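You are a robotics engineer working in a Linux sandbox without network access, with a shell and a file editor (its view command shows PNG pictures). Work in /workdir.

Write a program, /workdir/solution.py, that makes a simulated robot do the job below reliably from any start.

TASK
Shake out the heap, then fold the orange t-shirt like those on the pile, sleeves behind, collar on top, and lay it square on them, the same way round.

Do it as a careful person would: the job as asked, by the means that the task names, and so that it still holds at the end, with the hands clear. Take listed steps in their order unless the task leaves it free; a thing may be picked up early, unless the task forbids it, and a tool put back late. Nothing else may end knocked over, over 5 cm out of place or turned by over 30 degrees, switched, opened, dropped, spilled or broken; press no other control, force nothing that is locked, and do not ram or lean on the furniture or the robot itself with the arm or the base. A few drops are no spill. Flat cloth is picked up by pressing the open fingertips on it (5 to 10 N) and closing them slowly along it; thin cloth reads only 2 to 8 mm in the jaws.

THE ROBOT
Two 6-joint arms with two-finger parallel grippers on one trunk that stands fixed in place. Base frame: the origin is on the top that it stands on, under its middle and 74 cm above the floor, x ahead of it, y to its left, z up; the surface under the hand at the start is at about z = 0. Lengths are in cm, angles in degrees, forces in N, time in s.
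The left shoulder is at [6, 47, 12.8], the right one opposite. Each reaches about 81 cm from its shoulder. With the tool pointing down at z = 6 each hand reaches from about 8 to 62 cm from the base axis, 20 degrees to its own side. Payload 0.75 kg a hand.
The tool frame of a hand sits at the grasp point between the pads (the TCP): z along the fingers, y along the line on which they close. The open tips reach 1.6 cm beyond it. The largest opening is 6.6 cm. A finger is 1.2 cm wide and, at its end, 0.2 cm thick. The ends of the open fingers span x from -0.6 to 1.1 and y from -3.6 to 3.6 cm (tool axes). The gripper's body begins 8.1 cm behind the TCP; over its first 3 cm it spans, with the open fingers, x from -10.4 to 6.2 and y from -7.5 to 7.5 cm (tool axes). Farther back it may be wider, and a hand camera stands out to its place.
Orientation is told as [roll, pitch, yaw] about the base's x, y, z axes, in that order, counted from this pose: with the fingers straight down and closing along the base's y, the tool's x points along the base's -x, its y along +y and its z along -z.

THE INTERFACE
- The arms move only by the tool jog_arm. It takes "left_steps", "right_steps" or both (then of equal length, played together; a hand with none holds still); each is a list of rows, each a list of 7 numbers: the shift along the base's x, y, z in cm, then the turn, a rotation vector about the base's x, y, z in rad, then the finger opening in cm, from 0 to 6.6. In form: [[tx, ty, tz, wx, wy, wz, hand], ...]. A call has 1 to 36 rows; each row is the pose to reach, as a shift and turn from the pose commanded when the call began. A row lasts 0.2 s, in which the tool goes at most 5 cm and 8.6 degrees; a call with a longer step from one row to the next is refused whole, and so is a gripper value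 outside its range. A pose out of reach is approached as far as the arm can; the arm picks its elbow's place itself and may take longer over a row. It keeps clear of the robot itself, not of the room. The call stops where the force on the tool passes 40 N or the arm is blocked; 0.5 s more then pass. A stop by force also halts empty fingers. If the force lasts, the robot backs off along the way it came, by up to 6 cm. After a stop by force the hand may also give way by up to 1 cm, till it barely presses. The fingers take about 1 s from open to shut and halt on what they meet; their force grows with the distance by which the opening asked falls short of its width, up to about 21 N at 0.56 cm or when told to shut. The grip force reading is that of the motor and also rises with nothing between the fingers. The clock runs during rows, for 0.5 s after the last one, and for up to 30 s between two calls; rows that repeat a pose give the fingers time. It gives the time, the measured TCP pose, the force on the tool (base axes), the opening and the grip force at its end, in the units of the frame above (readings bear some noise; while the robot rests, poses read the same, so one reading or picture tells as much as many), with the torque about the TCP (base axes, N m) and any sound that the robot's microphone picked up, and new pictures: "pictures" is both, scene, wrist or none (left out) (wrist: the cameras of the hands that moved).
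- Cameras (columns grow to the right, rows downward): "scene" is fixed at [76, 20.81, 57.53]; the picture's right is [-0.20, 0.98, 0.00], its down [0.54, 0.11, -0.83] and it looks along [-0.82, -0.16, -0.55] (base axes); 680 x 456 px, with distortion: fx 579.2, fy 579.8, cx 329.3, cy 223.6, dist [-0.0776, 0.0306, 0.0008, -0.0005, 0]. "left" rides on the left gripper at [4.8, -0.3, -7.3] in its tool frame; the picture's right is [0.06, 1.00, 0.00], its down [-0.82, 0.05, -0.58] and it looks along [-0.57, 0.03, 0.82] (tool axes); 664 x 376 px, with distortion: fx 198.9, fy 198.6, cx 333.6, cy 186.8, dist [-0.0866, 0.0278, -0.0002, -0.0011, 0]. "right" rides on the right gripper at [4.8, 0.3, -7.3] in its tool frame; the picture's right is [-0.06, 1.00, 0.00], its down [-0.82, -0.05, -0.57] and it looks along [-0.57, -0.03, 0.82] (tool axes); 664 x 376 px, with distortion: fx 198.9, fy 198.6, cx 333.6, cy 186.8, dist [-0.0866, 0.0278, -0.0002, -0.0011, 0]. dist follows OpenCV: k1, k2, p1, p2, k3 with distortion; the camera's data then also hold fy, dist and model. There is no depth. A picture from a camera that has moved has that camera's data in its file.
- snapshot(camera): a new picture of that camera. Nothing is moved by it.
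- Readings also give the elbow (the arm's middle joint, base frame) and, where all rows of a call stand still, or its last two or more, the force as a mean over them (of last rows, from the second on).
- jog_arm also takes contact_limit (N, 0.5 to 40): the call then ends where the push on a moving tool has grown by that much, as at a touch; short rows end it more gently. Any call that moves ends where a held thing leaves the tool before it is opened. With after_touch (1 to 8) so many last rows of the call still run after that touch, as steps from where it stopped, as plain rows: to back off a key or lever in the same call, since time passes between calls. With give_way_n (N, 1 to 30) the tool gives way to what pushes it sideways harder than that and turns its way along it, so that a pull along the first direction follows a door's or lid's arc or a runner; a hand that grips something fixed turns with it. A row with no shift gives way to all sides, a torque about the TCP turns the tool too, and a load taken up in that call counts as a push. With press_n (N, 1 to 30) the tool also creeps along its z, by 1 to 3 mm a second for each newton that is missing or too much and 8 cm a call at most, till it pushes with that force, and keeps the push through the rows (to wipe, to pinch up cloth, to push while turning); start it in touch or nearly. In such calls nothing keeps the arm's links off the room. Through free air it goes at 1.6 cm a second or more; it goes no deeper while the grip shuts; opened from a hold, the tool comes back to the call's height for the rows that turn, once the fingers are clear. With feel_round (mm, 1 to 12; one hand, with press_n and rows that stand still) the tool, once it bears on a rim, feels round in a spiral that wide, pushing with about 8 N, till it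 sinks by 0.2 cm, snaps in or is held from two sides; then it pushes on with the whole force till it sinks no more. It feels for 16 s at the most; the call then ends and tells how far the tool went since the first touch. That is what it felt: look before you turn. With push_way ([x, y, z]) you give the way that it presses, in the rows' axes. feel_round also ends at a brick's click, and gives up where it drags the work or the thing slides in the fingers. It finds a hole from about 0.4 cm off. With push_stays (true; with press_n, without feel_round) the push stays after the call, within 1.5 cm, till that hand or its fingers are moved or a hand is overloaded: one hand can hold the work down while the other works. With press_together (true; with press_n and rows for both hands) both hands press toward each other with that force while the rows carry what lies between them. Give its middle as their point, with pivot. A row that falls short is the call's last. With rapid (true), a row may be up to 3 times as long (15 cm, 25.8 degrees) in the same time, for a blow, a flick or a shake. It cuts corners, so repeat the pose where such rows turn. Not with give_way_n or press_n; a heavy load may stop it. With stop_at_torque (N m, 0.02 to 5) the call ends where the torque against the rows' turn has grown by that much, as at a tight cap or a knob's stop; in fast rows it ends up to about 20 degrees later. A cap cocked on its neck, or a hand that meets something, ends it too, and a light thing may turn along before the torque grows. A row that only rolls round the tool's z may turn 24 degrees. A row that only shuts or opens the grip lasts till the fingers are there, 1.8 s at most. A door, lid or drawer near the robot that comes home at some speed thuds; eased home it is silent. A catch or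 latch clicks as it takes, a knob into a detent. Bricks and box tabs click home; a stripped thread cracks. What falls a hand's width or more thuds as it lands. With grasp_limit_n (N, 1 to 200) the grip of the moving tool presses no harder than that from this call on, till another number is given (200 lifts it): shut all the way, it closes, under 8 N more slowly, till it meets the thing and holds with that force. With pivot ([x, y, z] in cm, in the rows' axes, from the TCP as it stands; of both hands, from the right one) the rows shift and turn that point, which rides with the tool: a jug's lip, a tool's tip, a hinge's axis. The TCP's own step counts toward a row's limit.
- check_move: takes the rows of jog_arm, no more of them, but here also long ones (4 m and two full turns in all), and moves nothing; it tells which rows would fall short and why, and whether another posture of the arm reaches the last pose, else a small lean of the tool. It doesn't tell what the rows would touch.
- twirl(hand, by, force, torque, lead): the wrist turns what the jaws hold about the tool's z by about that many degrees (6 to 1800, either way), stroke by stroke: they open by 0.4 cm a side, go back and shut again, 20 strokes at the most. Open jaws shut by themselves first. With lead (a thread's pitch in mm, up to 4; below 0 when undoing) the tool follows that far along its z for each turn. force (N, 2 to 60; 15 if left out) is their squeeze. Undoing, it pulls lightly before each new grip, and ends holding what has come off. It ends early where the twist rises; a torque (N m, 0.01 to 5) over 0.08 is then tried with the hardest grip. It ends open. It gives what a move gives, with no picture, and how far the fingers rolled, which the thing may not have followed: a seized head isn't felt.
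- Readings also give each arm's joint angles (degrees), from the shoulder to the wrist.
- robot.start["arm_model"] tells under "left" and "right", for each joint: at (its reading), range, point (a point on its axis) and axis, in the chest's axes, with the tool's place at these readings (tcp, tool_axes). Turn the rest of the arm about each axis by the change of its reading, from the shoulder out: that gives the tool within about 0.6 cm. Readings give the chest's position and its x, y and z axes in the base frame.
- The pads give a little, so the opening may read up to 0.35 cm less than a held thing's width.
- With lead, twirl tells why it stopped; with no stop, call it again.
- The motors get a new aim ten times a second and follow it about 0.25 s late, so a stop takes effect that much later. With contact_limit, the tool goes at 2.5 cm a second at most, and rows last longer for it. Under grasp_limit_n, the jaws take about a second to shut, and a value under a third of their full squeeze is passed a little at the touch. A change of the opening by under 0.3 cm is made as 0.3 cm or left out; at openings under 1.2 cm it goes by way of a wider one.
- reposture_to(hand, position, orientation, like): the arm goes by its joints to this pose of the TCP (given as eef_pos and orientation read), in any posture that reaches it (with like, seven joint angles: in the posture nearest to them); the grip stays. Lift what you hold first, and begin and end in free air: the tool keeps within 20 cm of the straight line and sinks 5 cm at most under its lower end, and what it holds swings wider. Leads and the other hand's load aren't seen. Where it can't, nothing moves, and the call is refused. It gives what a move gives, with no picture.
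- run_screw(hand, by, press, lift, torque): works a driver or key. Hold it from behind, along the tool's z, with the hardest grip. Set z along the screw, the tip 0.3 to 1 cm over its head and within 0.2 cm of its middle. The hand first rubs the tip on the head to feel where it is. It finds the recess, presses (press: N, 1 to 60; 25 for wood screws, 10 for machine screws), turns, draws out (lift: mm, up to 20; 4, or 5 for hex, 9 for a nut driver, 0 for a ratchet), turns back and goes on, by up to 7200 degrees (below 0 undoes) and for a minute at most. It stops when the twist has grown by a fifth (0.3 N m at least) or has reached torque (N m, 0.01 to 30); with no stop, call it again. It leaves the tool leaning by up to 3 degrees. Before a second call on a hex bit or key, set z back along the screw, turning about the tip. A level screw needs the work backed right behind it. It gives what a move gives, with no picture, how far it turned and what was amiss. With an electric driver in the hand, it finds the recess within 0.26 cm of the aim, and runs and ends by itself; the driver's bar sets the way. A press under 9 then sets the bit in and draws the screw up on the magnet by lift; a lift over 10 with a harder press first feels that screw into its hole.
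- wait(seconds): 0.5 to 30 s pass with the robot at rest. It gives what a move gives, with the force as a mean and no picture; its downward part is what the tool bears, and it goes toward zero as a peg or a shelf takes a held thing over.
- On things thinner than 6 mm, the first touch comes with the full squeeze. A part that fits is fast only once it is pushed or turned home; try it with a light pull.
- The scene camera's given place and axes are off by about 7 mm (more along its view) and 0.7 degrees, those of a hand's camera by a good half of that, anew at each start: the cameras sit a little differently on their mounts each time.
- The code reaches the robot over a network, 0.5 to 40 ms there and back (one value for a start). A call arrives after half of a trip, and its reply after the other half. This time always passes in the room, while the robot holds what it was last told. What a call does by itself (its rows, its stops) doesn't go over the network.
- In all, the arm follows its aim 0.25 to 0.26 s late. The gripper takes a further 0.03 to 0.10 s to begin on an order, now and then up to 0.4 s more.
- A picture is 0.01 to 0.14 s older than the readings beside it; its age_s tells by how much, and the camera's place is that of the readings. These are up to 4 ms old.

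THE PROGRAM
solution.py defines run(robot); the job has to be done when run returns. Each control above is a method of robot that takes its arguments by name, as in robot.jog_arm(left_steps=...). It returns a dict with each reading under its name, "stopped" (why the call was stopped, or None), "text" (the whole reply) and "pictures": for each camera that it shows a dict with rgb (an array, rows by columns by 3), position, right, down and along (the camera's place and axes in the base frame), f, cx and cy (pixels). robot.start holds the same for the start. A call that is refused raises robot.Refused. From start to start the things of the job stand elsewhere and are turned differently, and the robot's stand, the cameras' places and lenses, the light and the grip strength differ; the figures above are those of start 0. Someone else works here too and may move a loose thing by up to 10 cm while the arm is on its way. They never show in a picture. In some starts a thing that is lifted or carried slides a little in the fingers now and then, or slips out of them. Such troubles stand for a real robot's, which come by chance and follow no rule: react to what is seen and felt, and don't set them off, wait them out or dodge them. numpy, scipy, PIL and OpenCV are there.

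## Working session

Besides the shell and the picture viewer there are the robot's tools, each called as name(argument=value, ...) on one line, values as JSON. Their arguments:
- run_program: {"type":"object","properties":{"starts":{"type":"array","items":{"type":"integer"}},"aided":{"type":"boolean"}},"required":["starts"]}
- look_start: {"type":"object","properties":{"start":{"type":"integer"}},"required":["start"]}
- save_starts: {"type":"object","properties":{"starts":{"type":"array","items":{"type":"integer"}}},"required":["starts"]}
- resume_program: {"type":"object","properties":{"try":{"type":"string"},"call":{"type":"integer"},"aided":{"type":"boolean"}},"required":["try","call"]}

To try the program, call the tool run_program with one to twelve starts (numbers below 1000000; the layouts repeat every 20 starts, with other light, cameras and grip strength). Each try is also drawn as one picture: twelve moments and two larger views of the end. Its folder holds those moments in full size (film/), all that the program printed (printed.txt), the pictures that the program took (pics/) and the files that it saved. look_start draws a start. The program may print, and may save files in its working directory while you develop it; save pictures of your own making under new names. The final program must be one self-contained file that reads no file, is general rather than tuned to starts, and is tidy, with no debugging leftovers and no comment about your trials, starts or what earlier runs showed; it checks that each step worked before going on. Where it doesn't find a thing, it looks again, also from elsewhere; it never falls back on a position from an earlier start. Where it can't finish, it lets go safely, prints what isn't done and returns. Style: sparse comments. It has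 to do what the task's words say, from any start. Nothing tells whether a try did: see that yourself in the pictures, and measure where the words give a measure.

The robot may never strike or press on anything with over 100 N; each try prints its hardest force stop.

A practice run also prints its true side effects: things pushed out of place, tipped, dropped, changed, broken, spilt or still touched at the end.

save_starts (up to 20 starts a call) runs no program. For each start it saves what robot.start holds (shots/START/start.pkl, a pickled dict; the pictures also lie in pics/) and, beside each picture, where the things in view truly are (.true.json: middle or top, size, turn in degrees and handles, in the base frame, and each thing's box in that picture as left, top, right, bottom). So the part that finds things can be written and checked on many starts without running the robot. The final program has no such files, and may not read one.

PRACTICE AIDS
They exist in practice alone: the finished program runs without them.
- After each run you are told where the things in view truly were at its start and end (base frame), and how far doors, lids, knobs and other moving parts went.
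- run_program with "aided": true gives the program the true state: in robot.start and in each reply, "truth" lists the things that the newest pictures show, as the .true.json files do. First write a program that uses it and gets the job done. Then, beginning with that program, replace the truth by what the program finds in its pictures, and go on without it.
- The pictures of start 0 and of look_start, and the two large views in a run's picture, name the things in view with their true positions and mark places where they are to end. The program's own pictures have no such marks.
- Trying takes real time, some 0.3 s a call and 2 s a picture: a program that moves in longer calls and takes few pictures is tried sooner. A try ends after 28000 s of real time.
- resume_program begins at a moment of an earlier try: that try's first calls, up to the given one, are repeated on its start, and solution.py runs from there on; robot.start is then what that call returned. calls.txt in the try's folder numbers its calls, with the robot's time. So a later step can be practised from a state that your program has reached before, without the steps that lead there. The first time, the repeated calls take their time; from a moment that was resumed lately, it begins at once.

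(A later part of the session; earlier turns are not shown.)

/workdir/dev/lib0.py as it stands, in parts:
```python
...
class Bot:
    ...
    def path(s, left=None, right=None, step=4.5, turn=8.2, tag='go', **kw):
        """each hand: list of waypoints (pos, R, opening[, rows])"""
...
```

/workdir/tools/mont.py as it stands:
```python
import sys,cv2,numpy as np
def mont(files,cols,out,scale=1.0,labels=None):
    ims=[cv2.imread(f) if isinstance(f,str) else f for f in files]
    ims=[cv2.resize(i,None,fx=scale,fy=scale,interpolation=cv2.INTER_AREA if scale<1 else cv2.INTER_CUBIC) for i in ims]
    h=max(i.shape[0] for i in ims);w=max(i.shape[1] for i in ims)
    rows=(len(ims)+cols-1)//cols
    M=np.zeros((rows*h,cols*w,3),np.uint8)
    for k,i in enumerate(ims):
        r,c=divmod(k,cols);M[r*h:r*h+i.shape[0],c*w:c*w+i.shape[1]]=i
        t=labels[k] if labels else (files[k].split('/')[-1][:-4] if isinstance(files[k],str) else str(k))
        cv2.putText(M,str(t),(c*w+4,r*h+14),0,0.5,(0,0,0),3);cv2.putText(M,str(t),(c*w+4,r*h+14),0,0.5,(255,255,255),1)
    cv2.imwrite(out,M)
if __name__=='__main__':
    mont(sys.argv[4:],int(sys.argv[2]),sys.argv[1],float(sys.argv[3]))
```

View /workdir/v/a.png

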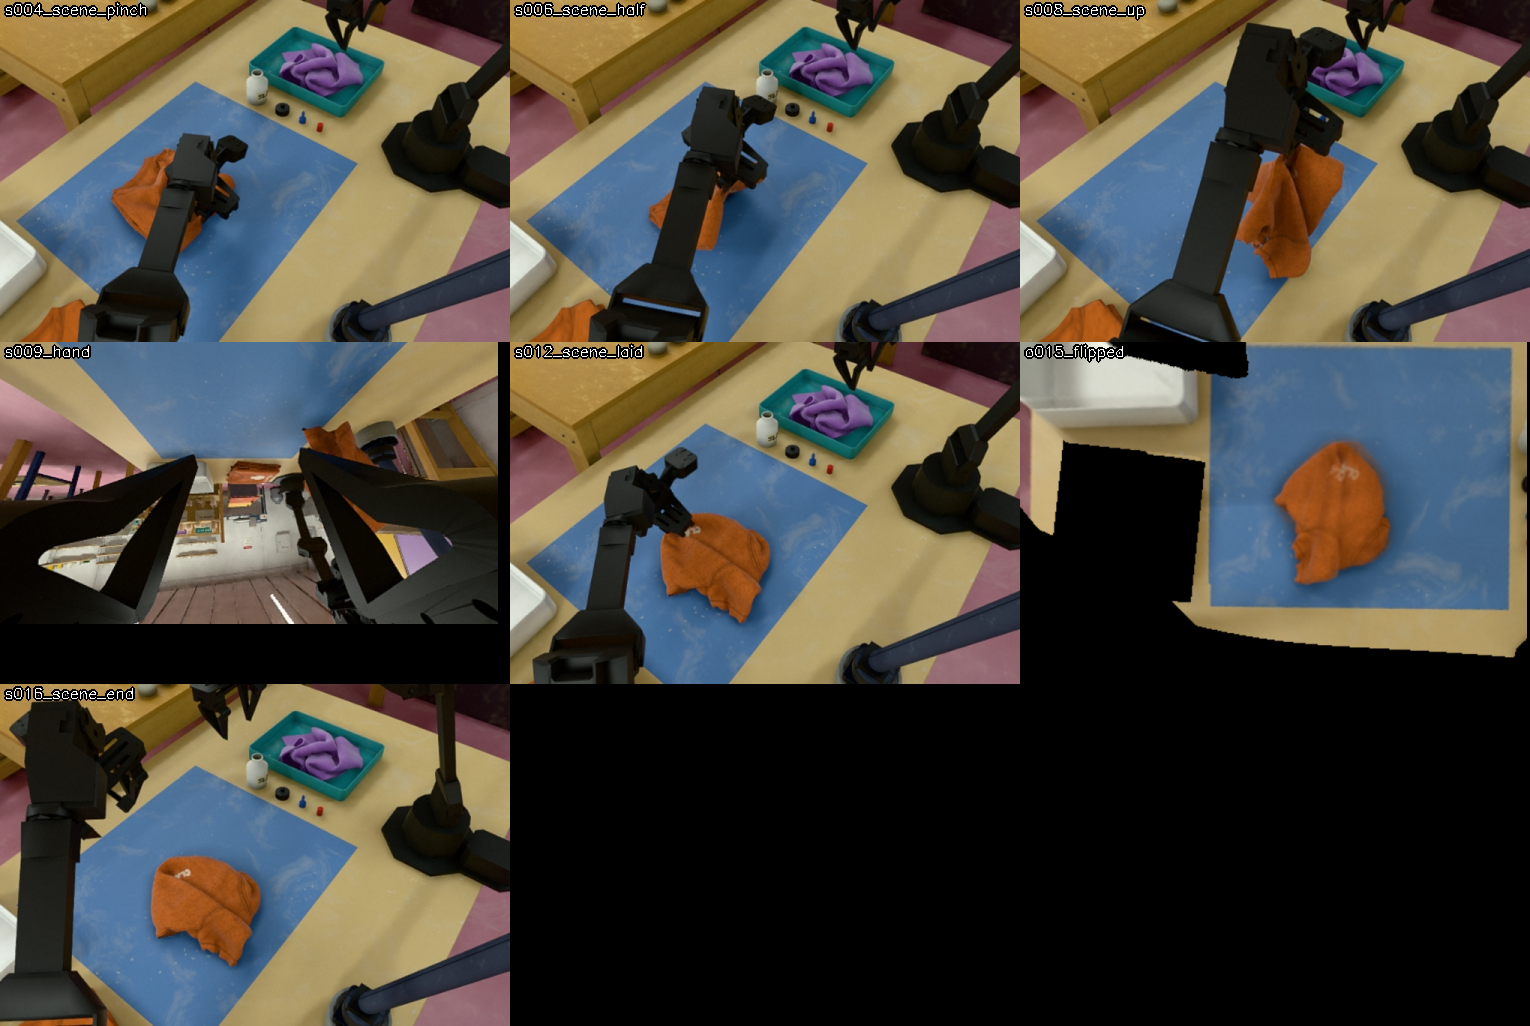

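```bash
cd /workdir && cat dev/lib0.py && cat dev/com.py
```

```text
import time, pickle
import numpy as np, cv2
from scipy.spatial.transform import Rotation as Rot

_log = open('log.txt', 'a')
def log(*a):
    print(*a, file=_log, flush=True)

R0 = np.diag([-1.0, 1.0, -1.0])
SH = {'left': np.array([6, 47, 12.8]), 'right': np.array([6, -47, 12.8])}
OTHER = {'left': 'right', 'right': 'left'}
SIDE = {'left': 1, 'right': -1}

def rpy(r, p, y):
    return Rot.from_euler('xyz', [r, p, y], degrees=True).as_matrix() @ R0

def ypr(yaw, lean=0, spin=0):
    return Rot.from_euler('ZYZ', [yaw, -lean, spin], degrees=True).as_matrix() @ R0

def azim(h, p):
    return np.degrees(np.arctan2(p[1] - SH[h][1], p[0] - SH[h][0]))

def out(h, p, lean=0, spin=0):
    return ypr(azim(h, p), lean, spin)

def ik(h, p, R):
    w = np.array(p, float) - 19.97 * R[:, 2] - SH[h]
    az = np.arctan2(w[1], w[0]); d = np.linalg.norm(w)
    if d > 60.55: return None
    bend = np.arccos((d * d - 30.59 ** 2 - 900) / (60 * 30.59))
    up = np.arctan2(np.hypot(w[0], w[1]), w[2]) - np.arctan2(30 * np.sin(bend), 30.59 + 30 * np.cos(bend))
    F = Rot.from_euler('ZY', [az, up + bend]).as_matrix()
    a, b_, c = Rot.from_matrix(F.T @ R).as_euler('ZYZ', degrees=True)
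    if abs(a) > 120: a, b_, c = a - 180 * np.sign(a), -b_, c - 180 * np.sign(c)
    return np.round([np.degrees(az), np.degrees(up) - 11.3, np.degrees(bend) + 11.3, a, b_, c, d], 1)

def ok(h, p, R, far=59.8):
    q = ik(h, p, R)
    return q is not None and q[0] * SIDE[h] > -75.5 and q[6] <= far and -100 < q[1] < 67 and q[2] < 172 and 12 < q[4] < 123 and abs(q[5]) < 170 and abs(q[3]) < 100

def reachable(h, p, R):
    """R leaned outward as little as needed"""
    a = np.radians(azim(h, p)); ax = np.array([np.sin(a), -np.cos(a), 0])
    turn = lambda d: Rot.from_rotvec(ax * np.radians(d)).as_matrix() @ R
    if ok(h, p, R): return R
    for d in sorted(range(-80, 100, 4), key=abs):
        if ok(h, p, turn(d)):
            lo, hi = d - 4 * np.sign(d), d
            for _ in range(5):
                m = (lo + hi) / 2
                lo, hi = (lo, m) if ok(h, p, turn(m)) else (m, hi)
            return turn(hi)
    return R

def grasp_rot(h, p, jaw, leans=(0, 10, 20, 30, 40, 50)):
    """jaws closing level along the direction jaw (degrees), least lean"""
    az = azim(h, p); yaw = az + (jaw - 90 - az + 90) % 180 - 90
    for l in leans:
        R = ypr(yaw, l)
        if ok(h, np.r_[p[:2], 1], R, 59) and ok(h, np.r_[p[:2], 8], R, 59.8): return R

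class Bot:
    def __init__(s, robot):
        s.r = robot; s.last = robot.start; s.n = 0; s.t0 = time.time(); s.calls = 0
        s.w = {h: min(6.6, max(0, s.last[h + '_gripper_width'])) for h in SH}
        for h in SH:
            if s.w[h] < 2.5: s.w[h] = 0
        s.tr = robot.start.get('truth')
    def pos(s, h): return np.array(s.last[h + '_eef_pos'], float)
    def rot(s, h): return rpy(*s.last[h + '_orientation'])
    def take(s, res, tag='', hands=SH):
        s.last = res; s.calls += 1
        log('#%d [%s] t=%.1f real=%.0f' % (s.calls, tag, res['t'], time.time() - s.t0), res['stopped'] or '', ' | '.join('%s %s %s F%s w %s/%s' % (h[0], res[h + '_eef_pos'], res[h + '_orientation'], res[h + '_ft_force'], res[h + '_gripper_width'], res[h + '_finger_force']) for h in hands))
        for l in res['text'].split('\n'):
            if not l.startswith(('t:', 'left_', 'right_', 'chest', 'left joints allow', 'right joints allow')): log('      >', l)
        return res
    def path(s, left=None, right=None, step=4.5, turn=8.2, tag='go', **kw):
        """each hand: list of waypoints (pos, R, opening[, rows])"""
        ways = {h: t for h, t in (('left', left), ('right', right)) if t is not None}
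        cur = {h: (s.pos(h), s.rot(h), s.w[h]) for h in ways}
        seq = {h: [cur[h]] for h in ways}
        for k in range(max(len(w) for w in ways.values())):
            n = 1; nxt = {}
            for h, w in ways.items():
                t = tuple(w[k]) if k < len(w) else ()
                t = t + (None,) * (4 - len(t))
                p = cur[h][0] if t[0] is None else np.array(t[0], float)
                R = cur[h][1] if t[1] is None else t[1]
                nxt[h] = (p, R, cur[h][2] if t[2] is None else t[2])
                ang = np.degrees(Rot.from_matrix(R @ cur[h][1].T).magnitude())
                n = max(n, int(np.ceil(np.linalg.norm(p - cur[h][0]) / step - 1e-6)), int(np.ceil(ang / turn - 1e-6)), t[3] or 1)
            for h in ways:
                (p0, A, w0), (p1, B, w1) = cur[h], nxt[h]
                rv = Rot.from_matrix(B @ A.T).as_rotvec()
                for i in range(1, n + 1):
                    seq[h].append((p0 + (p1 - p0) * i / n, Rot.from_rotvec(rv * i / n).as_matrix() @ A, w0 + (w1 - w0) * i / n))
            cur = nxt
        for h in ways:
            seq[h] = seq[h][:1] + [(p, reachable(h, p, R), w) for p, R, w in seq[h][1:]]
        fine = {h: seq[h][:1] for h in ways}
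        for k in range(1, len(next(iter(seq.values())))):
            rv = {h: Rot.from_matrix(seq[h][k][1] @ seq[h][k - 1][1].T).as_rotvec() for h in ways}
            n = max(1, int(np.ceil(max(np.degrees(np.linalg.norm(v)) for v in rv.values()) / (turn + .3))))
            for h in ways:
                (p0, A, w0), (p1, B, w1) = seq[h][k - 1], seq[h][k]
                fine[h] += [(p0 + (p1 - p0) * i / n, Rot.from_rotvec(rv[h] * i / n).as_matrix() @ A, w0 + (w1 - w0) * i / n) for i in range(1, n + 1)]
        seq = fine
        N = len(next(iter(seq.values())))
        for a in range(0, N - 1, 36):
            args = {}
            for h in ways:
                p0, A, _ = seq[h][a]
                args[h + '_steps'] = [[float(x) for x in np.r_[p - p0, Rot.from_matrix(R @ A.T).as_rotvec(), np.clip(w, 0, 6.6)]] for p, R, w in seq[h][a + 1:a + 37]]
                s.w[h] = args[h + '_steps'][-1][6]
            res = s.take(s.r.jog_arm(**args, **kw), tag, ways)
            if res['stopped']: break
        return res
    def go(s, left=None, right=None, **kw):
        return s.path(left=None if left is None else [left], right=None if right is None else [right], **kw)
    def one(s, h, *way, **kw):
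        return s.path(**{h: list(way)}, **kw)
    def snap(s, cam, tag=''):
        res = s.r.snapshot(camera=cam); s.calls += 1
        p = res['pictures'][cam]
        p = dict(p); p['cam'] = cam; p['state'] = {k: v for k, v in s.last.items() if k != 'pictures'}; p['truth'] = res.get('truth')
        name = 's%03d_%s_%s' % (s.calls, cam, tag); s.n += 1
        pickle.dump(p, open(name + '.pkl', 'wb')); cv2.imwrite(name + '.png', p['rgb'][..., ::-1])
        log('#%d snap' % s.calls, name)
        if res.get('truth'):
            s.tr = res['truth']
            t = s.shirt()
            if t: log('   TRUTH', {k: v for k, v in t.items() if k not in ('name', 'box', 'corners')})
        return p
    def shirt(s):
        for t in s.tr or []:
            if t['name'] == 'orange t-shirt': return t

def pinch(b, tg, force=6, n=6, w=6.6):
    """tg: hand -> (point, R)"""
    b.path(**{h: [(np.r_[p[:2], 0] - 8 * R[:, 2], R, w), (np.r_[p[:2], 0] - 2.4 * R[:, 2],)] for h, (p, R) in tg.items()}, tag='down')
    b.path(**{h: [(None, None, w, 3), (None, None, 0, n), (None, None, 0, 2)] for h in tg}, press_n=force, tag='pinch')

def top(b):
    b.go(left=([30, 16, 40], ypr(-40, 0), 6.6), right=([30, -16, 40], ypr(40, 0), 6.6))
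    b.snap('left', 'top'); b.snap('right', 'top'); b.snap('scene')

def corners(b):
    b.snap('scene')
    return np.array(b.shirt()['own_corners']), np.array(b.shirt()['centre'])

def take2(b, p1, p2, c, inset=1.5, w=5):
    hl, hr = (p1, p2) if p1[1] > p2[1] else (p2, p1)
    tg = {}
    for h, p in (('left', hl), ('right', hr)):
        d = (c - p)[:2]; d /= np.linalg.norm(d)
        q = p[:2] + inset * d
        R = grasp_rot(h, q, np.degrees(np.arctan2(d[1], d[0])), (0, 10, 20))
        if R is None: R = grasp_rot(h, q, azim(h, q) + 90)
        tg[h] = (np.r_[q, 0], R)
        log(h, q, ik(h, np.r_[q, 2], R))
    pinch(b, tg, w=w)

def sym(b, half, pts, yaw=70, lean=20, y0=0, **kw):
    ways = {h: [([x, y0 + SIDE[h] * half, z], ypr(-yaw * SIDE[h], lean), *r) for x, z, *r in pts] for h in SH}
    return b.path(**ways, **kw)

def release(b, up=14, out=3):
    b.path(**{h: [(None, None, 3.5, 2), (b.pos(h) + [0, SIDE[h] * out, up],)] for h in SH}, tag='release')
def look(b, left=None, right=None, tag=''):
    res = b.go(left=left, right=right, pictures='wrist', tag='look')
    vs = []
    for h, p in res['pictures'].items():
        p = dict(p); p['cam'] = h; p['truth'] = res.get('truth')
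        pickle.dump(p, open('p%03d_%s_%s.pkl' % (b.calls, h, tag), 'wb'))
        vs.append(View(p))
    b.tr = res.get('truth') or b.tr
    return vs

def survey(b, tag, first=False):
    yc = 0 if first else b.mat[1]
    vs = []
    for x, z in ((20, 34), (41, 30)):
        vs += look(b, ([x, yc + 14, z], ypr(0), 6.6), ([x, yc - 14, z], ypr(0), 6.6), tag)
    t = b.shirt()
    if first:
        for x in (38, 24): vs += look(b, left=([x, 34, 30], ypr(0), 6.6), tag=tag)
        b.mat, E = fit_mat(vs); log('mat', b.mat)
        pl = max([t for t in b.r.start['truth'] + b.tr if 'folded' in t['name']], key=lambda t: t['centre'][2])
        b.pile = dict(centre=np.array(pl['centre'][:2]), angle=pl['yaw'] + 90, length=22.9, width=18.9, height=4.2)
    else:
        for v in vs: align(v, b.mat)
    rgb, o, w, seen = plan_view(vs, 0.6, b.pile)
    m = blobs(o, w)[0]
    im = np.clip(rgb, 0, 255).astype(np.uint8)[..., ::-1].copy()
    cv2.imwrite('o%03d_%s.png' % (b.calls, tag), im)
    pickle.dump(dict(mask=m, white=w, truth=t, mat=b.mat, pile=b.pile), open('o%03d_%s.pkl' % (b.calls, tag), 'wb'))
    log('SURVEY', tag, 'area', m.sum() * RES ** 2, {k: v for k, v in t.items() if k in ('own_corners', 'lies_open', 'neck', 'top_z')})
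    return m, t

def shut(b, hands, w, force=5):
    for i in range(3):
        res = b.path(**{h: ([(None, None, w, 2)] if i == 0 else []) + [(None, None, 0, 5 if i == 0 else 2), (None, None, 0, 1)] for h in hands}, press_n=force, grasp_limit_n=6, tag='pinch')
        if not res['stopped']: break

def pinch(b, tg, w=5):
    b.path(**{h: [(np.r_[p[:2], 0] - 11 * R[:, 2], R, w), (np.r_[p[:2], 0] - 2.2 * R[:, 2],)] for h, (p, R) in tg.items()}, tag='down')
    shut(b, tg, w)

def tip_grasp(h, m, tip, across):
    near = m & (np.hypot(GX - tip[0], GY - tip[1]) < 5)
    d = middle(near) - tip; d /= np.linalg.norm(d)
    q = tip + d * (2.0 if across else 1.3)
    for dev in (0, 20, -20, 40, -40, 60, -60, 90):
        R = grasp_rot(h, q, heading(d) + 90 * across + dev, (0, 10, 20))
        if R is not None: return np.r_[q, 0], R
    return np.r_[q, 0], grasp_rot(h, q, azim(h, q) + 90)

def drag(b, a, e, length):
    h = 'left'
    p = b.pos(h)
    R = lambda q, l: out(h, q, l)
    top = np.array([34, a[1] + 2, 52.])
    b.one(h, (p + [0, 0, 10],), (top, R(top, 60)), tag='lift')
    way = [(top + [0, 0, -10],), (top + [0, 0, -10],), (top,), (top,)] * 2
    b.one(h, *way, step=14, rapid=True, tag='shake')
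    A = np.r_[a, length + 2]; Bq = np.r_[a, length - 6]; E = np.r_[e, 4]
    b.one(h, (A, R(A, 60)), (Bq, None, None, 3), (E, R(E, 25)), (None, None, 4, 2), (E + [0, 0, 14],), tag='lay')

def edge_grasp(h, q, jaw):
    for dev in (0, 15, -15, 30, -30, 45, -45, 60, -60, 90):
        R = grasp_rot(h, q, jaw + dev, (0, 10, 20))
        if R is not None: return np.r_[q, 0], R
    return np.r_[q, 0], grasp_rot(h, q, azim(h, q) + 90)

def preset(b):
    b.mat = np.array([41.79, -7.565, 47.87, 54.9, -0.012]); b.pile = dict(centre=np.array([32.7, 32.8]), angle=-6, length=22.9, width=18.9, height=4.2)

def arc(p, q, n=8, rise=0.85, z0=1.0, z1=2.5):
    r = np.linalg.norm(q - p) / 2
    return [np.r_[(p + q) / 2 + (p - q) / 2 * np.cos(t), z0 + (z1 - z0) * t / np.pi + rise * r * np.sin(t)] for t in np.linspace(0, np.pi, n + 1)[1:]]
def stroke(b, moves, force=4, w=3):
    """moves: hand -> (from, to)"""
    tg = {h: edge_grasp(h, np.array(p, float), heading(np.array(q) - p) + 90 if np.linalg.norm(np.array(q) - p) > 0.1 else azim(h, p) + 90) for h, (p, q) in moves.items()}
    b.path(**{h: [(np.r_[b.pos(h)[:2], max(b.pos(h)[2], 9)], None, w), (p - 10 * R[:, 2], R, w), (p - 2.4 * R[:, 2],)] for h, (p, R) in tg.items()}, tag='down')
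    b.path(**{h: [(None, None, w, 3), (b.pos(h) + np.r_[np.array(q) - p, 0],)] for h, (p, q) in moves.items()}, step=1.2, press_n=force, tag='stroke')
    b.path(**{h: [(b.pos(h) + [0, 0, 10],)] for h in moves}, tag='up')
def let_go(b, way, run=4.5):
    """way: hand -> direction of the wipe"""
    b.path(**{h: [(None, None, 2.5, 1), (b.pos(h) + np.r_[d * run, 0.3], None, None, 3), (b.pos(h) + np.r_[d * (run + 1), 12],)] for h, d in way.items()}, tag='release')
```

```bash
cd /workdir && cat dev/vis.py dev/eyes.py && cat dev/e9.py && cat tools/last.sh && ls runs dev tools
```

```text
import numpy as np, cv2
from scipy.spatial.transform import Rotation as Rot
from scipy.optimize import least_squares

class View:
    def __init__(s, pic, fixed=False):
        s.rgb = np.ascontiguousarray(pic['rgb'])
        s.p0 = np.array(pic['position'], float)
        s.R0 = Rot.from_matrix(np.array([pic['right'], pic['down'], pic['along']], float).T).as_matrix()
        s.p, s.R = s.p0.copy(), s.R0.copy()
        s.K = np.array([[pic['f'], 0, pic['cx']], [0, pic.get('fy', pic['f']), pic['cy']], [0, 0, 1.0]])
        s.dist = np.array(pic.get('dist', [0] * 5), float)
        s.spread = np.r_[[np.radians(0.5)] * 3, [0.5] * 3] if fixed else np.r_[[np.radians(2.5)] * 3, [0.5] * 3]
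        c = cv2.GaussianBlur(s.rgb.astype(np.float32), (0, 0), 0.7)
        hue, sat, val = cv2.split(cv2.cvtColor(c, cv2.COLOR_RGB2HSV))
        s.dark = (val < 40) | ((val < 75) & (sat < 0.35))
        s.blue = (hue > 198) & (hue < 232) & (sat > 0.22) & ~s.dark
        s.orange = (hue > 10) & (hue < 31.5) & (sat > 0.52) & ~s.dark
        s.top = (hue > 33) & (hue < 62) & (sat > 0.2) & (sat < 0.62) & (val > 70)
        s.white = (sat < 0.3) & (val > 130) & ((hue < 100) | (sat < 0.12))
        s.sat, s.val = sat, val
        s.rim = s.mat_rim((c[..., 2] + 2) / (c[..., 0] + c[..., 2] + 4))

    def mat_rim(s, tone):
        n, lab, st, _ = cv2.connectedComponentsWithStats(s.blue.astype(np.uint8))
        mat = np.isin(lab, [i for i in range(1, n) if st[i, 4] > 400])
        k = np.ones((3, 3), np.uint8)
        if mat.sum() < 400 or s.top.sum() < 100: return np.zeros((0, 3))
        near = cv2.dilate(mat.astype(np.uint8), k, iterations=5) > 0
        if (near & s.top).sum() < 50: return np.zeros((0, 3))
        level = (np.median(tone[mat]) + np.median(tone[near & s.top])) / 2
        m = ((tone > level) & near).astype(np.uint8)
        edge = (m > cv2.erode(m, k))
        edge &= cv2.dilate(cv2.erode(mat.astype(np.uint8), k), k, iterations=3) > 0
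        edge &= cv2.dilate(cv2.erode(s.top.astype(np.uint8), k), k, iterations=3) > 0
        edge &= cv2.dilate((s.orange | s.dark).astype(np.uint8), k, iterations=3) == 0
        v, u = np.nonzero(edge)
        if len(u) < 20: return np.zeros((0, 3))
        i = np.linspace(0, len(u) - 1, min(len(u), 300)).astype(int); u, v = u[i], v[i]
        gv, gu = np.gradient(tone); gu, gv = gu[v, u], gv[v, u]
        t = np.clip((level - tone[v, u]) / (gu ** 2 + gv ** 2 + 1e-6), -40, 40)
        return s.local(np.c_[u + np.clip(t * gu, -1.5, 1.5), v + np.clip(t * gv, -1.5, 1.5)])

    def local(s, uv):
        xy = cv2.undistortPointsIter(np.array(uv, float).reshape(-1, 1, 2), s.K, s.dist, None, None, (3, 30, 1e-6)).reshape(-1, 2)
        d = np.c_[xy, np.ones(len(xy))]
        return d / np.linalg.norm(d, axis=1)[:, None]

    def ground(s, uv, z=0.0):
        d = s.local(uv) @ s.R.T
        return s.p + d * ((z - s.p[2]) / d[:, 2])[:, None]

    def project(s, P):
        q = (np.asarray(P, float) - s.p) @ s.R
        zc = np.maximum(q[..., 2], 1e-3); x, y = q[..., 0] / zc, q[..., 1] / zc
        r2 = np.minimum(x * x + y * y, 25); k1, k2, p1, p2, k3 = s.dist
        f = 1 + r2 * (k1 + r2 * (k2 + r2 * k3))
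        u = s.K[0, 0] * (x * f + 2 * p1 * x * y + p2 * (r2 + 2 * x * x)) + s.K[0, 2]
        v = s.K[1, 1] * (y * f + p1 * (r2 + 2 * y * y) + 2 * p2 * x * y) + s.K[1, 2]
        return np.clip(u, -1e4, 1e4).astype(np.float32), np.clip(v, -1e4, 1e4).astype(np.float32)

    def shift(s, e):
        s.R = Rot.from_rotvec(e[:3]).as_matrix() @ s.R0; s.p = s.p0 + e[3:]

def mat_corners(m):
    c, sn = np.cos(m[4]), np.sin(m[4])
    q = np.array([[-1, -1], [1, -1], [1, 1], [-1, 1]]) * m[2:4] / 2
    return np.c_[q @ np.array([[c, sn], [-sn, c]]) + m[:2], np.zeros(4)]

def rim_error(v, m):
    """angle from each rim ray to the nearest side of the mat"""
    C = mat_corners(m) - v.p
    n = np.cross(C, np.roll(C, -1, 0)); n /= np.linalg.norm(n, axis=1)[:, None]
    e = v.rim @ v.R.T @ n.T
    return e.max(1) if np.sum(n @ (np.r_[m[:2], 0] - v.p)) < 0 else e.min(1)

def adjust(views, m, free=True):
    """fits the cameras' errors, and if free the mat, to the mat's rim in the pictures"""
    n = len(views); x = np.r_[m, np.zeros(6 * n)]
    prior = np.r_[np.full(5, 1e-2 if free else 1e10), np.concatenate([v.spread for v in views]) ** -2.0]
    x0 = x.copy()
    def error(v, y):
        v.shift(y[5:]); return rim_error(v, y[:5])
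    for scale in [0.06] * 4 + [0.02] * 4 + [0.006] * 3 + [0.002] * 3:
        H = np.diag(prior); g = prior * (x - x0)
        for i, v in enumerate(views):
            if not len(v.rim): continue
            k = np.r_[0:5, 5 + 6 * i:11 + 6 * i]; r = error(v, x[k])
            J = np.array([error(v, x[k] + d) - r for d in np.eye(11) * 1e-5]).T * 1e5
            w = 0.2 / min(scale, 0.006) ** 2 / (1 + (r / scale) ** 2) ** 2
            H[np.ix_(k, k)] += J.T @ (J * w[:, None]); g[k] += J.T @ (w * r)
        x -= np.linalg.solve(H, g)
    for i, v in enumerate(views): v.shift(x[5 + 6 * i:11 + 6 * i])
    return x[:5], x[5:].reshape(-1, 6)

def fit_mat(views):
    P = []
    for v in views:
        d = v.rim @ v.R.T; d = d[d[:, 2] < -0.4]
        P.append(v.p - d * (v.p[2] / d[:, 2])[:, None])
    P = np.concatenate(P)[:, :2]
    lo, hi = np.percentile(P, 4, 0), np.percentile(P, 96, 0)
    return adjust(views, np.r_[(lo + hi) / 2, hi - lo, 0])

def align(v, m):
    return adjust([v], m, False)[1][0]

def ortho(v, z=0.5, res=0.15, box=(0, 70, -45, 55)):
    """picture of the top: rows run along -x, columns along -y"""
    X, Y = np.meshgrid(np.arange(box[1], box[0], -res), np.arange(box[3], box[2], -res), indexing='ij')
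    u, w = v.project(np.dstack([X, Y, np.full_like(X, z)]))
    return cv2.remap(v.rgb, u, w, cv2.INTER_CUBIC)
RES = 0.2
BOX = (-2.0, 72.0, -44.0, 62.0)
GX, GY = np.meshgrid(np.arange(BOX[1], BOX[0], -RES), np.arange(BOX[3], BOX[2], -RES), indexing='ij')

def to_xy(uv):
    uv = np.asarray(uv, float)
    return np.stack([BOX[1] - uv[..., 1] * RES, BOX[3] - uv[..., 0] * RES], -1)

def to_uv(xy):
    xy = np.asarray(xy, float)
    return np.stack([(BOX[3] - xy[..., 1]) / RES, (BOX[1] - xy[..., 0]) / RES], -1)

def disc(cm):
    n = 2 * int(round(cm / RES)) + 1
    return cv2.getStructuringElement(cv2.MORPH_ELLIPSE, (n, n))

def unit(deg):
    return np.array([np.cos(np.radians(deg)), np.sin(np.radians(deg))])

def heading(d):
    return np.degrees(np.arctan2(d[1], d[0]))

def rectangle(centre, angle, length, width):
    a, b = unit(angle) * length / 2, unit(angle + 90) * width / 2
    return np.array([centre - a - b, centre + a - b, centre + a + b, centre - a + b])

def clear_part(v, pile=None):
    """pixels that neither the fingers nor the pile cover"""
    grey = (v.dark | ((v.sat < 0.4) & (v.val < 125) & ~v.blue & ~v.top)).astype(np.uint8)
    grey = cv2.morphologyEx(grey, cv2.MORPH_OPEN, np.ones((3, 3), np.uint8))
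    _, lab, st, _ = cv2.connectedComponentsWithStats(grey)
    hid = (st[:, 4] > 1500)[lab] & (grey > 0)
    hid = cv2.dilate(hid.astype(np.uint8), np.ones((9, 9), np.uint8))
    return hid == 0

def warp(v, img, z):
    u, w = v.project(np.dstack([GX, GY, np.full_like(GX, z)]))
    return cv2.remap(img.astype(np.float32), u, w, cv2.INTER_LINEAR)

def shadow_of(v, outline, height, z):
    """cells of the plane z that a block on the top hides from this view"""
    top = v.p[:2] + (outline - v.p[:2]) * (v.p[2] - z) / (v.p[2] - height)
    m = np.zeros(GX.shape, np.uint8)
    cv2.fillConvexPoly(m, cv2.convexHull(np.round(to_uv(np.r_[outline, top])).astype(np.int32)), 1)
    return m > 0

def plan_view(views, z, pile=None):
    """colour, cloth share and print share of each cell of the plane z, from the steepest views"""
    total = np.zeros(GX.shape, np.float32); acc = np.zeros(GX.shape + (5,), np.float32)
    for v in views:
        layers = warp(v, np.dstack([v.rgb, v.orange, v.white, clear_part(v)]), z)
        seen = layers[..., 5] > 0.99
        if pile is not None:
            seen &= ~shadow_of(v, rectangle(pile['centre'], pile['angle'], pile['length'] + 2.5, pile['width'] + 3), pile['height'], z)
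        h = v.p[2] - z
        steep = h * h / (h * h + (GX - v.p[0]) ** 2 + (GY - v.p[1]) ** 2)
        w = np.minimum(cv2.distanceTransform(seen.astype(np.uint8), cv2.DIST_L2, 3) / 10, 1) * steep ** 6 / h ** 2 * 1e3
        total += w; acc += layers[..., :5] * w[..., None]
    acc /= np.maximum(total, 1e-12)[..., None]
    return acc[..., :3], acc[..., 3], acc[..., 4], total > 1e-9

def blobs(orange, white, least=60):
    """filled outlines of the orange things"""
    m = cv2.morphologyEx((orange > 0.5).astype(np.uint8), cv2.MORPH_OPEN, disc(0.3))
    m |= (orange + white > 0.5) & (cv2.morphologyEx(m, cv2.MORPH_CLOSE, disc(4)) > 0)
    m = cv2.morphologyEx(m, cv2.MORPH_CLOSE, disc(0.3))
    found = []
    for c in cv2.findContours(m, cv2.RETR_EXTERNAL, cv2.CHAIN_APPROX_NONE)[0]:
        if cv2.contourArea(c) * RES ** 2 > least:
            f = np.zeros(GX.shape, np.uint8); cv2.drawContours(f, [c], -1, 1, -1)
            found.append(f > 0)
    return sorted(found, key=lambda f: -f.sum())

def outline(mask):
    c = max(cv2.findContours(mask.astype(np.uint8), cv2.RETR_EXTERNAL, cv2.CHAIN_APPROX_NONE)[0], key=len)
    return to_xy(c[:, 0])

def middle(mask):
    return np.array([GX[mask].mean(), GY[mask].mean()])

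HALF = np.array([[21, 0], [21.8, 4.7], [16.3, 12.5], [10.5, 23], [3.8, 18.3], [4.8, 14.8], [-21.8, 14.8]])
PATTERN = np.r_[HALF, HALF[:0:-1] * [1, -1]]

def place(pose, pts):
    pts = np.asarray(pts, float)
    return pose[:2] + pts[..., :1] * unit(pose[2]) + pts[..., 1:] * unit(pose[2] + 90)

def within(pose, xy):
    d = np.asarray(xy, float) - pose[:2]
    return np.stack([d @ unit(pose[2]), d @ unit(pose[2] + 90)], -1)

def resample(poly, gap=0.5):
    p = np.r_[poly, poly[:1]]; s = np.r_[0, np.cumsum(np.linalg.norm(np.diff(p, axis=0), axis=1))]
    t = np.arange(0, s[-1], gap)
    return np.c_[np.interp(t, s, p[:, 0]), np.interp(t, s, p[:, 1])]

def filled(poly):
    m = np.zeros(GX.shape, np.uint8)
    cv2.fillPoly(m, [np.round(to_uv(poly) * 8).astype(np.int32)], 1, shift=3)
    return m > 0

def fit_pattern(mask):
    from scipy.spatial import cKDTree
    o = resample(outline(mask), 1.0); T = resample(PATTERN, 0.25); tree = cKDTree(T); c = middle(mask); found = []
    for angle in range(0, 360, 15):
        pose = np.r_[c, angle]
        for scale in (4, 4, 3, 3, 2, 2, 1.5, 1.5, 1, 1, 1, 1):
            q = within(pose, o); d, i = tree.query(q); w = 1 / (1 + (d / scale) ** 2) ** 2
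            n = np.roll(T, -1, 0)[i] - np.roll(T, 1, 0)[i]; n = n[:, ::-1] * [1, -1] / np.linalg.norm(n, axis=1)[:, None]
            J = np.c_[n, q[:, 0] * n[:, 1] - q[:, 1] * n[:, 0]]
            e = np.linalg.solve(J.T @ (J * w[:, None]) + np.diag([.5, .5, 50]), J.T @ (w * ((q - T[i]) * n).sum(1)))
            pose = np.r_[place(pose, e[:2]), pose[2] + np.degrees(e[2])]
        f = filled(place(pose, PATTERN))
        found.append((np.mean(1 / (1 + (d / 1.2) ** 2)) * (f & mask).sum() / (f | mask).sum(), pose))
    return max(found, key=lambda t: t[0])
def run(robot):
    b = Bot(robot); preset(b)
    h = 'left'
    q = np.array([35.3, -3.5]); R = ypr(-90, 0)
    b.path(left=[(np.r_[q, 18], R, 5)], right=[([25, -35, 30], ypr(0))])
    pinch(b, {h: (np.r_[q, 1.0], R)}, 5)
    b.snap('scene', 'pinch')
    b.one(h, ([34, -3.5, 7], None, 0), ([33, -3.5, 15],), step=3)
    b.snap('scene', 'half')
    b.one(h, ([22, -3.5, 28], ypr(-90, 12)), (None, None, None, 3), step=3)
    b.snap('scene', 'up')
    vs = look(b, right=([45, -22, 22], ypr(100, 40), 6.6))
    cv2.imwrite('s%03d_hand.png' % b.calls, vs[0].rgb[..., ::-1])
    b.go(right=([25, -35, 30], ypr(0)))
    b.one(h, ([26, -3.5, 21],), ([34, -3.5, 14],), ([46, -3.5, 4.5], ypr(-90, 20)), step=3)
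    b.snap('scene', 'laid')
    let_go(b, {h: unit(0)}, 3)
    m, t = survey(b, 'flipped')
    b.snap('scene', 'end')
#!/bin/bash
cd /workdir; d=$(ls -dt runs/* | head -1); echo $d $(date +%T); [ -z "$Q" ] && grep -v 'snap\|look\]' $d/log.txt | uniq | cut -c1-${W:-200}; tail -1 $d/calls.txt
python3 - $d <<'P'
import sys,glob,cv2,os
sys.path[:0]=['tools']
from mont import mont
d=sys.argv[1]; fs=sorted(glob.glob(d+'/s[0-9]*.png')+glob.glob(d+'/o[0-9]*.png'),key=os.path.getmtime)
fs=sorted(fs,key=lambda f:int(os.path.basename(f)[1:4]))
ims=[]
for f in fs:
    im=cv2.imread(f)
    ims.append(cv2.resize(im[30:340,40:500],None,fx=1.47,fy=1.47) if os.path.basename(f)[0]=='o' else im)
mont(ims,int(os.environ.get('C',3)),'v/a.png',float(os.environ.get('S',.7)),[os.path.basename(f)[:-4] for f in fs])
P
dev:
com.py
e1.py
e2.py
e3.py
e4.py
e5.py
e6.py
e7.py
e8.py
e9.py
eyes.py
lib0.py
vis.py

runs:
002_start2
003_start2
003_start3
003_start4
003_start6
004_start6
005_start6
006_start6
007_start6
008_start0
008_start1
008_start2
008_start3
008_start4
008_start5
008_start6
008_start9
009_start3
010_start3
011_start3
012_start3
013_start3
014_start3
015_start3
016_start3
017_start3
018_start3
019_start3
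020_start3
021_start3

tools:
cal1.py
col.py
grid.py
last.sh
mont.py
orth.py
```

View /workdir/start0/pics/000_scene.png

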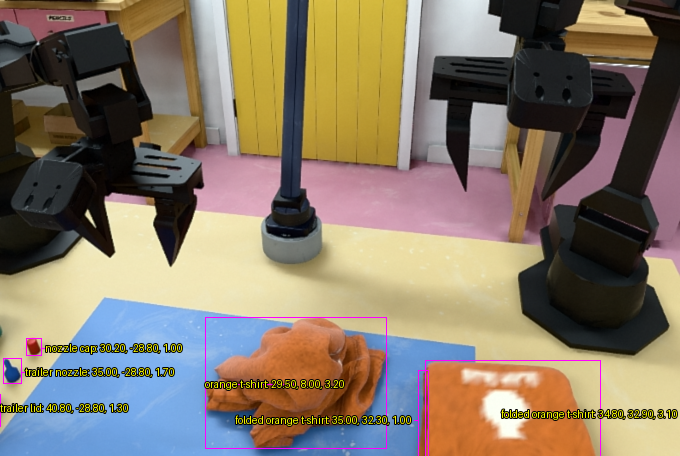

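```bash
cd /workdir && ls runs/020_start3 runs/020_start3/film && python3 -c "
import sys;sys.path[:0]=['tools']
import cv2,glob
from mont import mont
fs=sorted(glob.glob('runs/020_start3/[so][0-9]*.png'))
print(fs)
ims=[cv2.imread(f) for f in fs]
mont(ims,3,'v/a.png',.8,[f[-20:] for f in fs])
"; cat shots/0/pics/*scene*true.json | head -c 3000
```

```text
runs/020_start3:
calls.txt
film
film.png
log.txt
o010_half.pkl
o010_half.png
p009_left_half.pkl
p009_right_half.pkl
p010_left_half.pkl
p010_right_half.pkl
pics
printed.txt
s004_scene_pinch.pkl
s004_scene_pinch.png
s006_scene_over.pkl
s006_scene_over.png
s011_scene_end.pkl
s011_scene_end.png
solution.py

runs/020_start3/film:
00_284s.png
01_284s.png
02_294s.png
03_294s.png
04_294s.png
05_298s.png
06_298s.png
07_310s.png
08_310s.png
09_310s.png
10_310s.png
11_310s.png
['runs/020_start3/o010_half.png', 'runs/020_start3/s004_scene_pinch.png', 'runs/020_start3/s006_scene_over.png', 'runs/020_start3/s011_scene_end.png']
{"time_s": 0.0, "things": [{"name": "orange t-shirt", "centre": [29.5, 8.0, 3.2], "corners": [[39.3, 5.5, 0.6], [30.6, 17.3, 0.5], [19.9, 13.9, 1.1], [29.0, -3.2, 0.8]], "top_z": 10.9, "own_corners": [[22.5, 7.8, 0.2], [28.6, 7.9, 0.2], [32.5, -1.6, 0.1], [23.8, 16.0, 0.5]], "lies_open": 0.19, "neck": [37.9, 8.2, 0.3], "box": [205, 317, 386, 448]}, {"name": "folded orange t-shirt", "centre": [34.8, 32.9, 3.1], "size": [18.9, 22.9, 2.1], "yaw": -85.0, "tilt": 0, "foot_top_z": [2.1, 4.2], "box": [425, 360, 600, 465]}, {"name": "trailer nozzle", "centre": [35.0, -28.8, 1.7], "size": [1.8, 1.8, 3.4], "yaw": -90.0, "tilt": 0, "foot_top_z": [0.0, 3.4], "box": [3, 358, 21, 383]}, {"name": "folded orange t-shirt", "centre": [35.0, 32.3, 1.0], "size": [18.9, 22.9, 2.1], "yaw": -88.0, "tilt": 0, "foot_top_z": [-0.2, 2.2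], "box": [418, 370, 428, 465]}, {"name": "nozzle cap", "centre": [30.2, -28.8, 1.0], "size": [1.5, 1.5, 2.0], "yaw": -90.0, "tilt": 0, "foot_top_z": [0.0, 2.0], "box": [26, 338, 41, 355]}, {"name": "trailer lid", "centre": [40.8, -28.8, 1.3], "size": [3.5, 3.5, 2.5], "yaw": -90.0, "tilt": 0, "foot_top_z": [0.0, 2.5], "box": [-25, 394, 0, 426]}, {"name": "slip trailer bottle", "centre": [48.5, -28.8, 4.2], "size": [5.2, 5.2, 8.4], "yaw": -90.0, "tilt": 0, "foot_top_z": [0.0, 8.4]}]}
```

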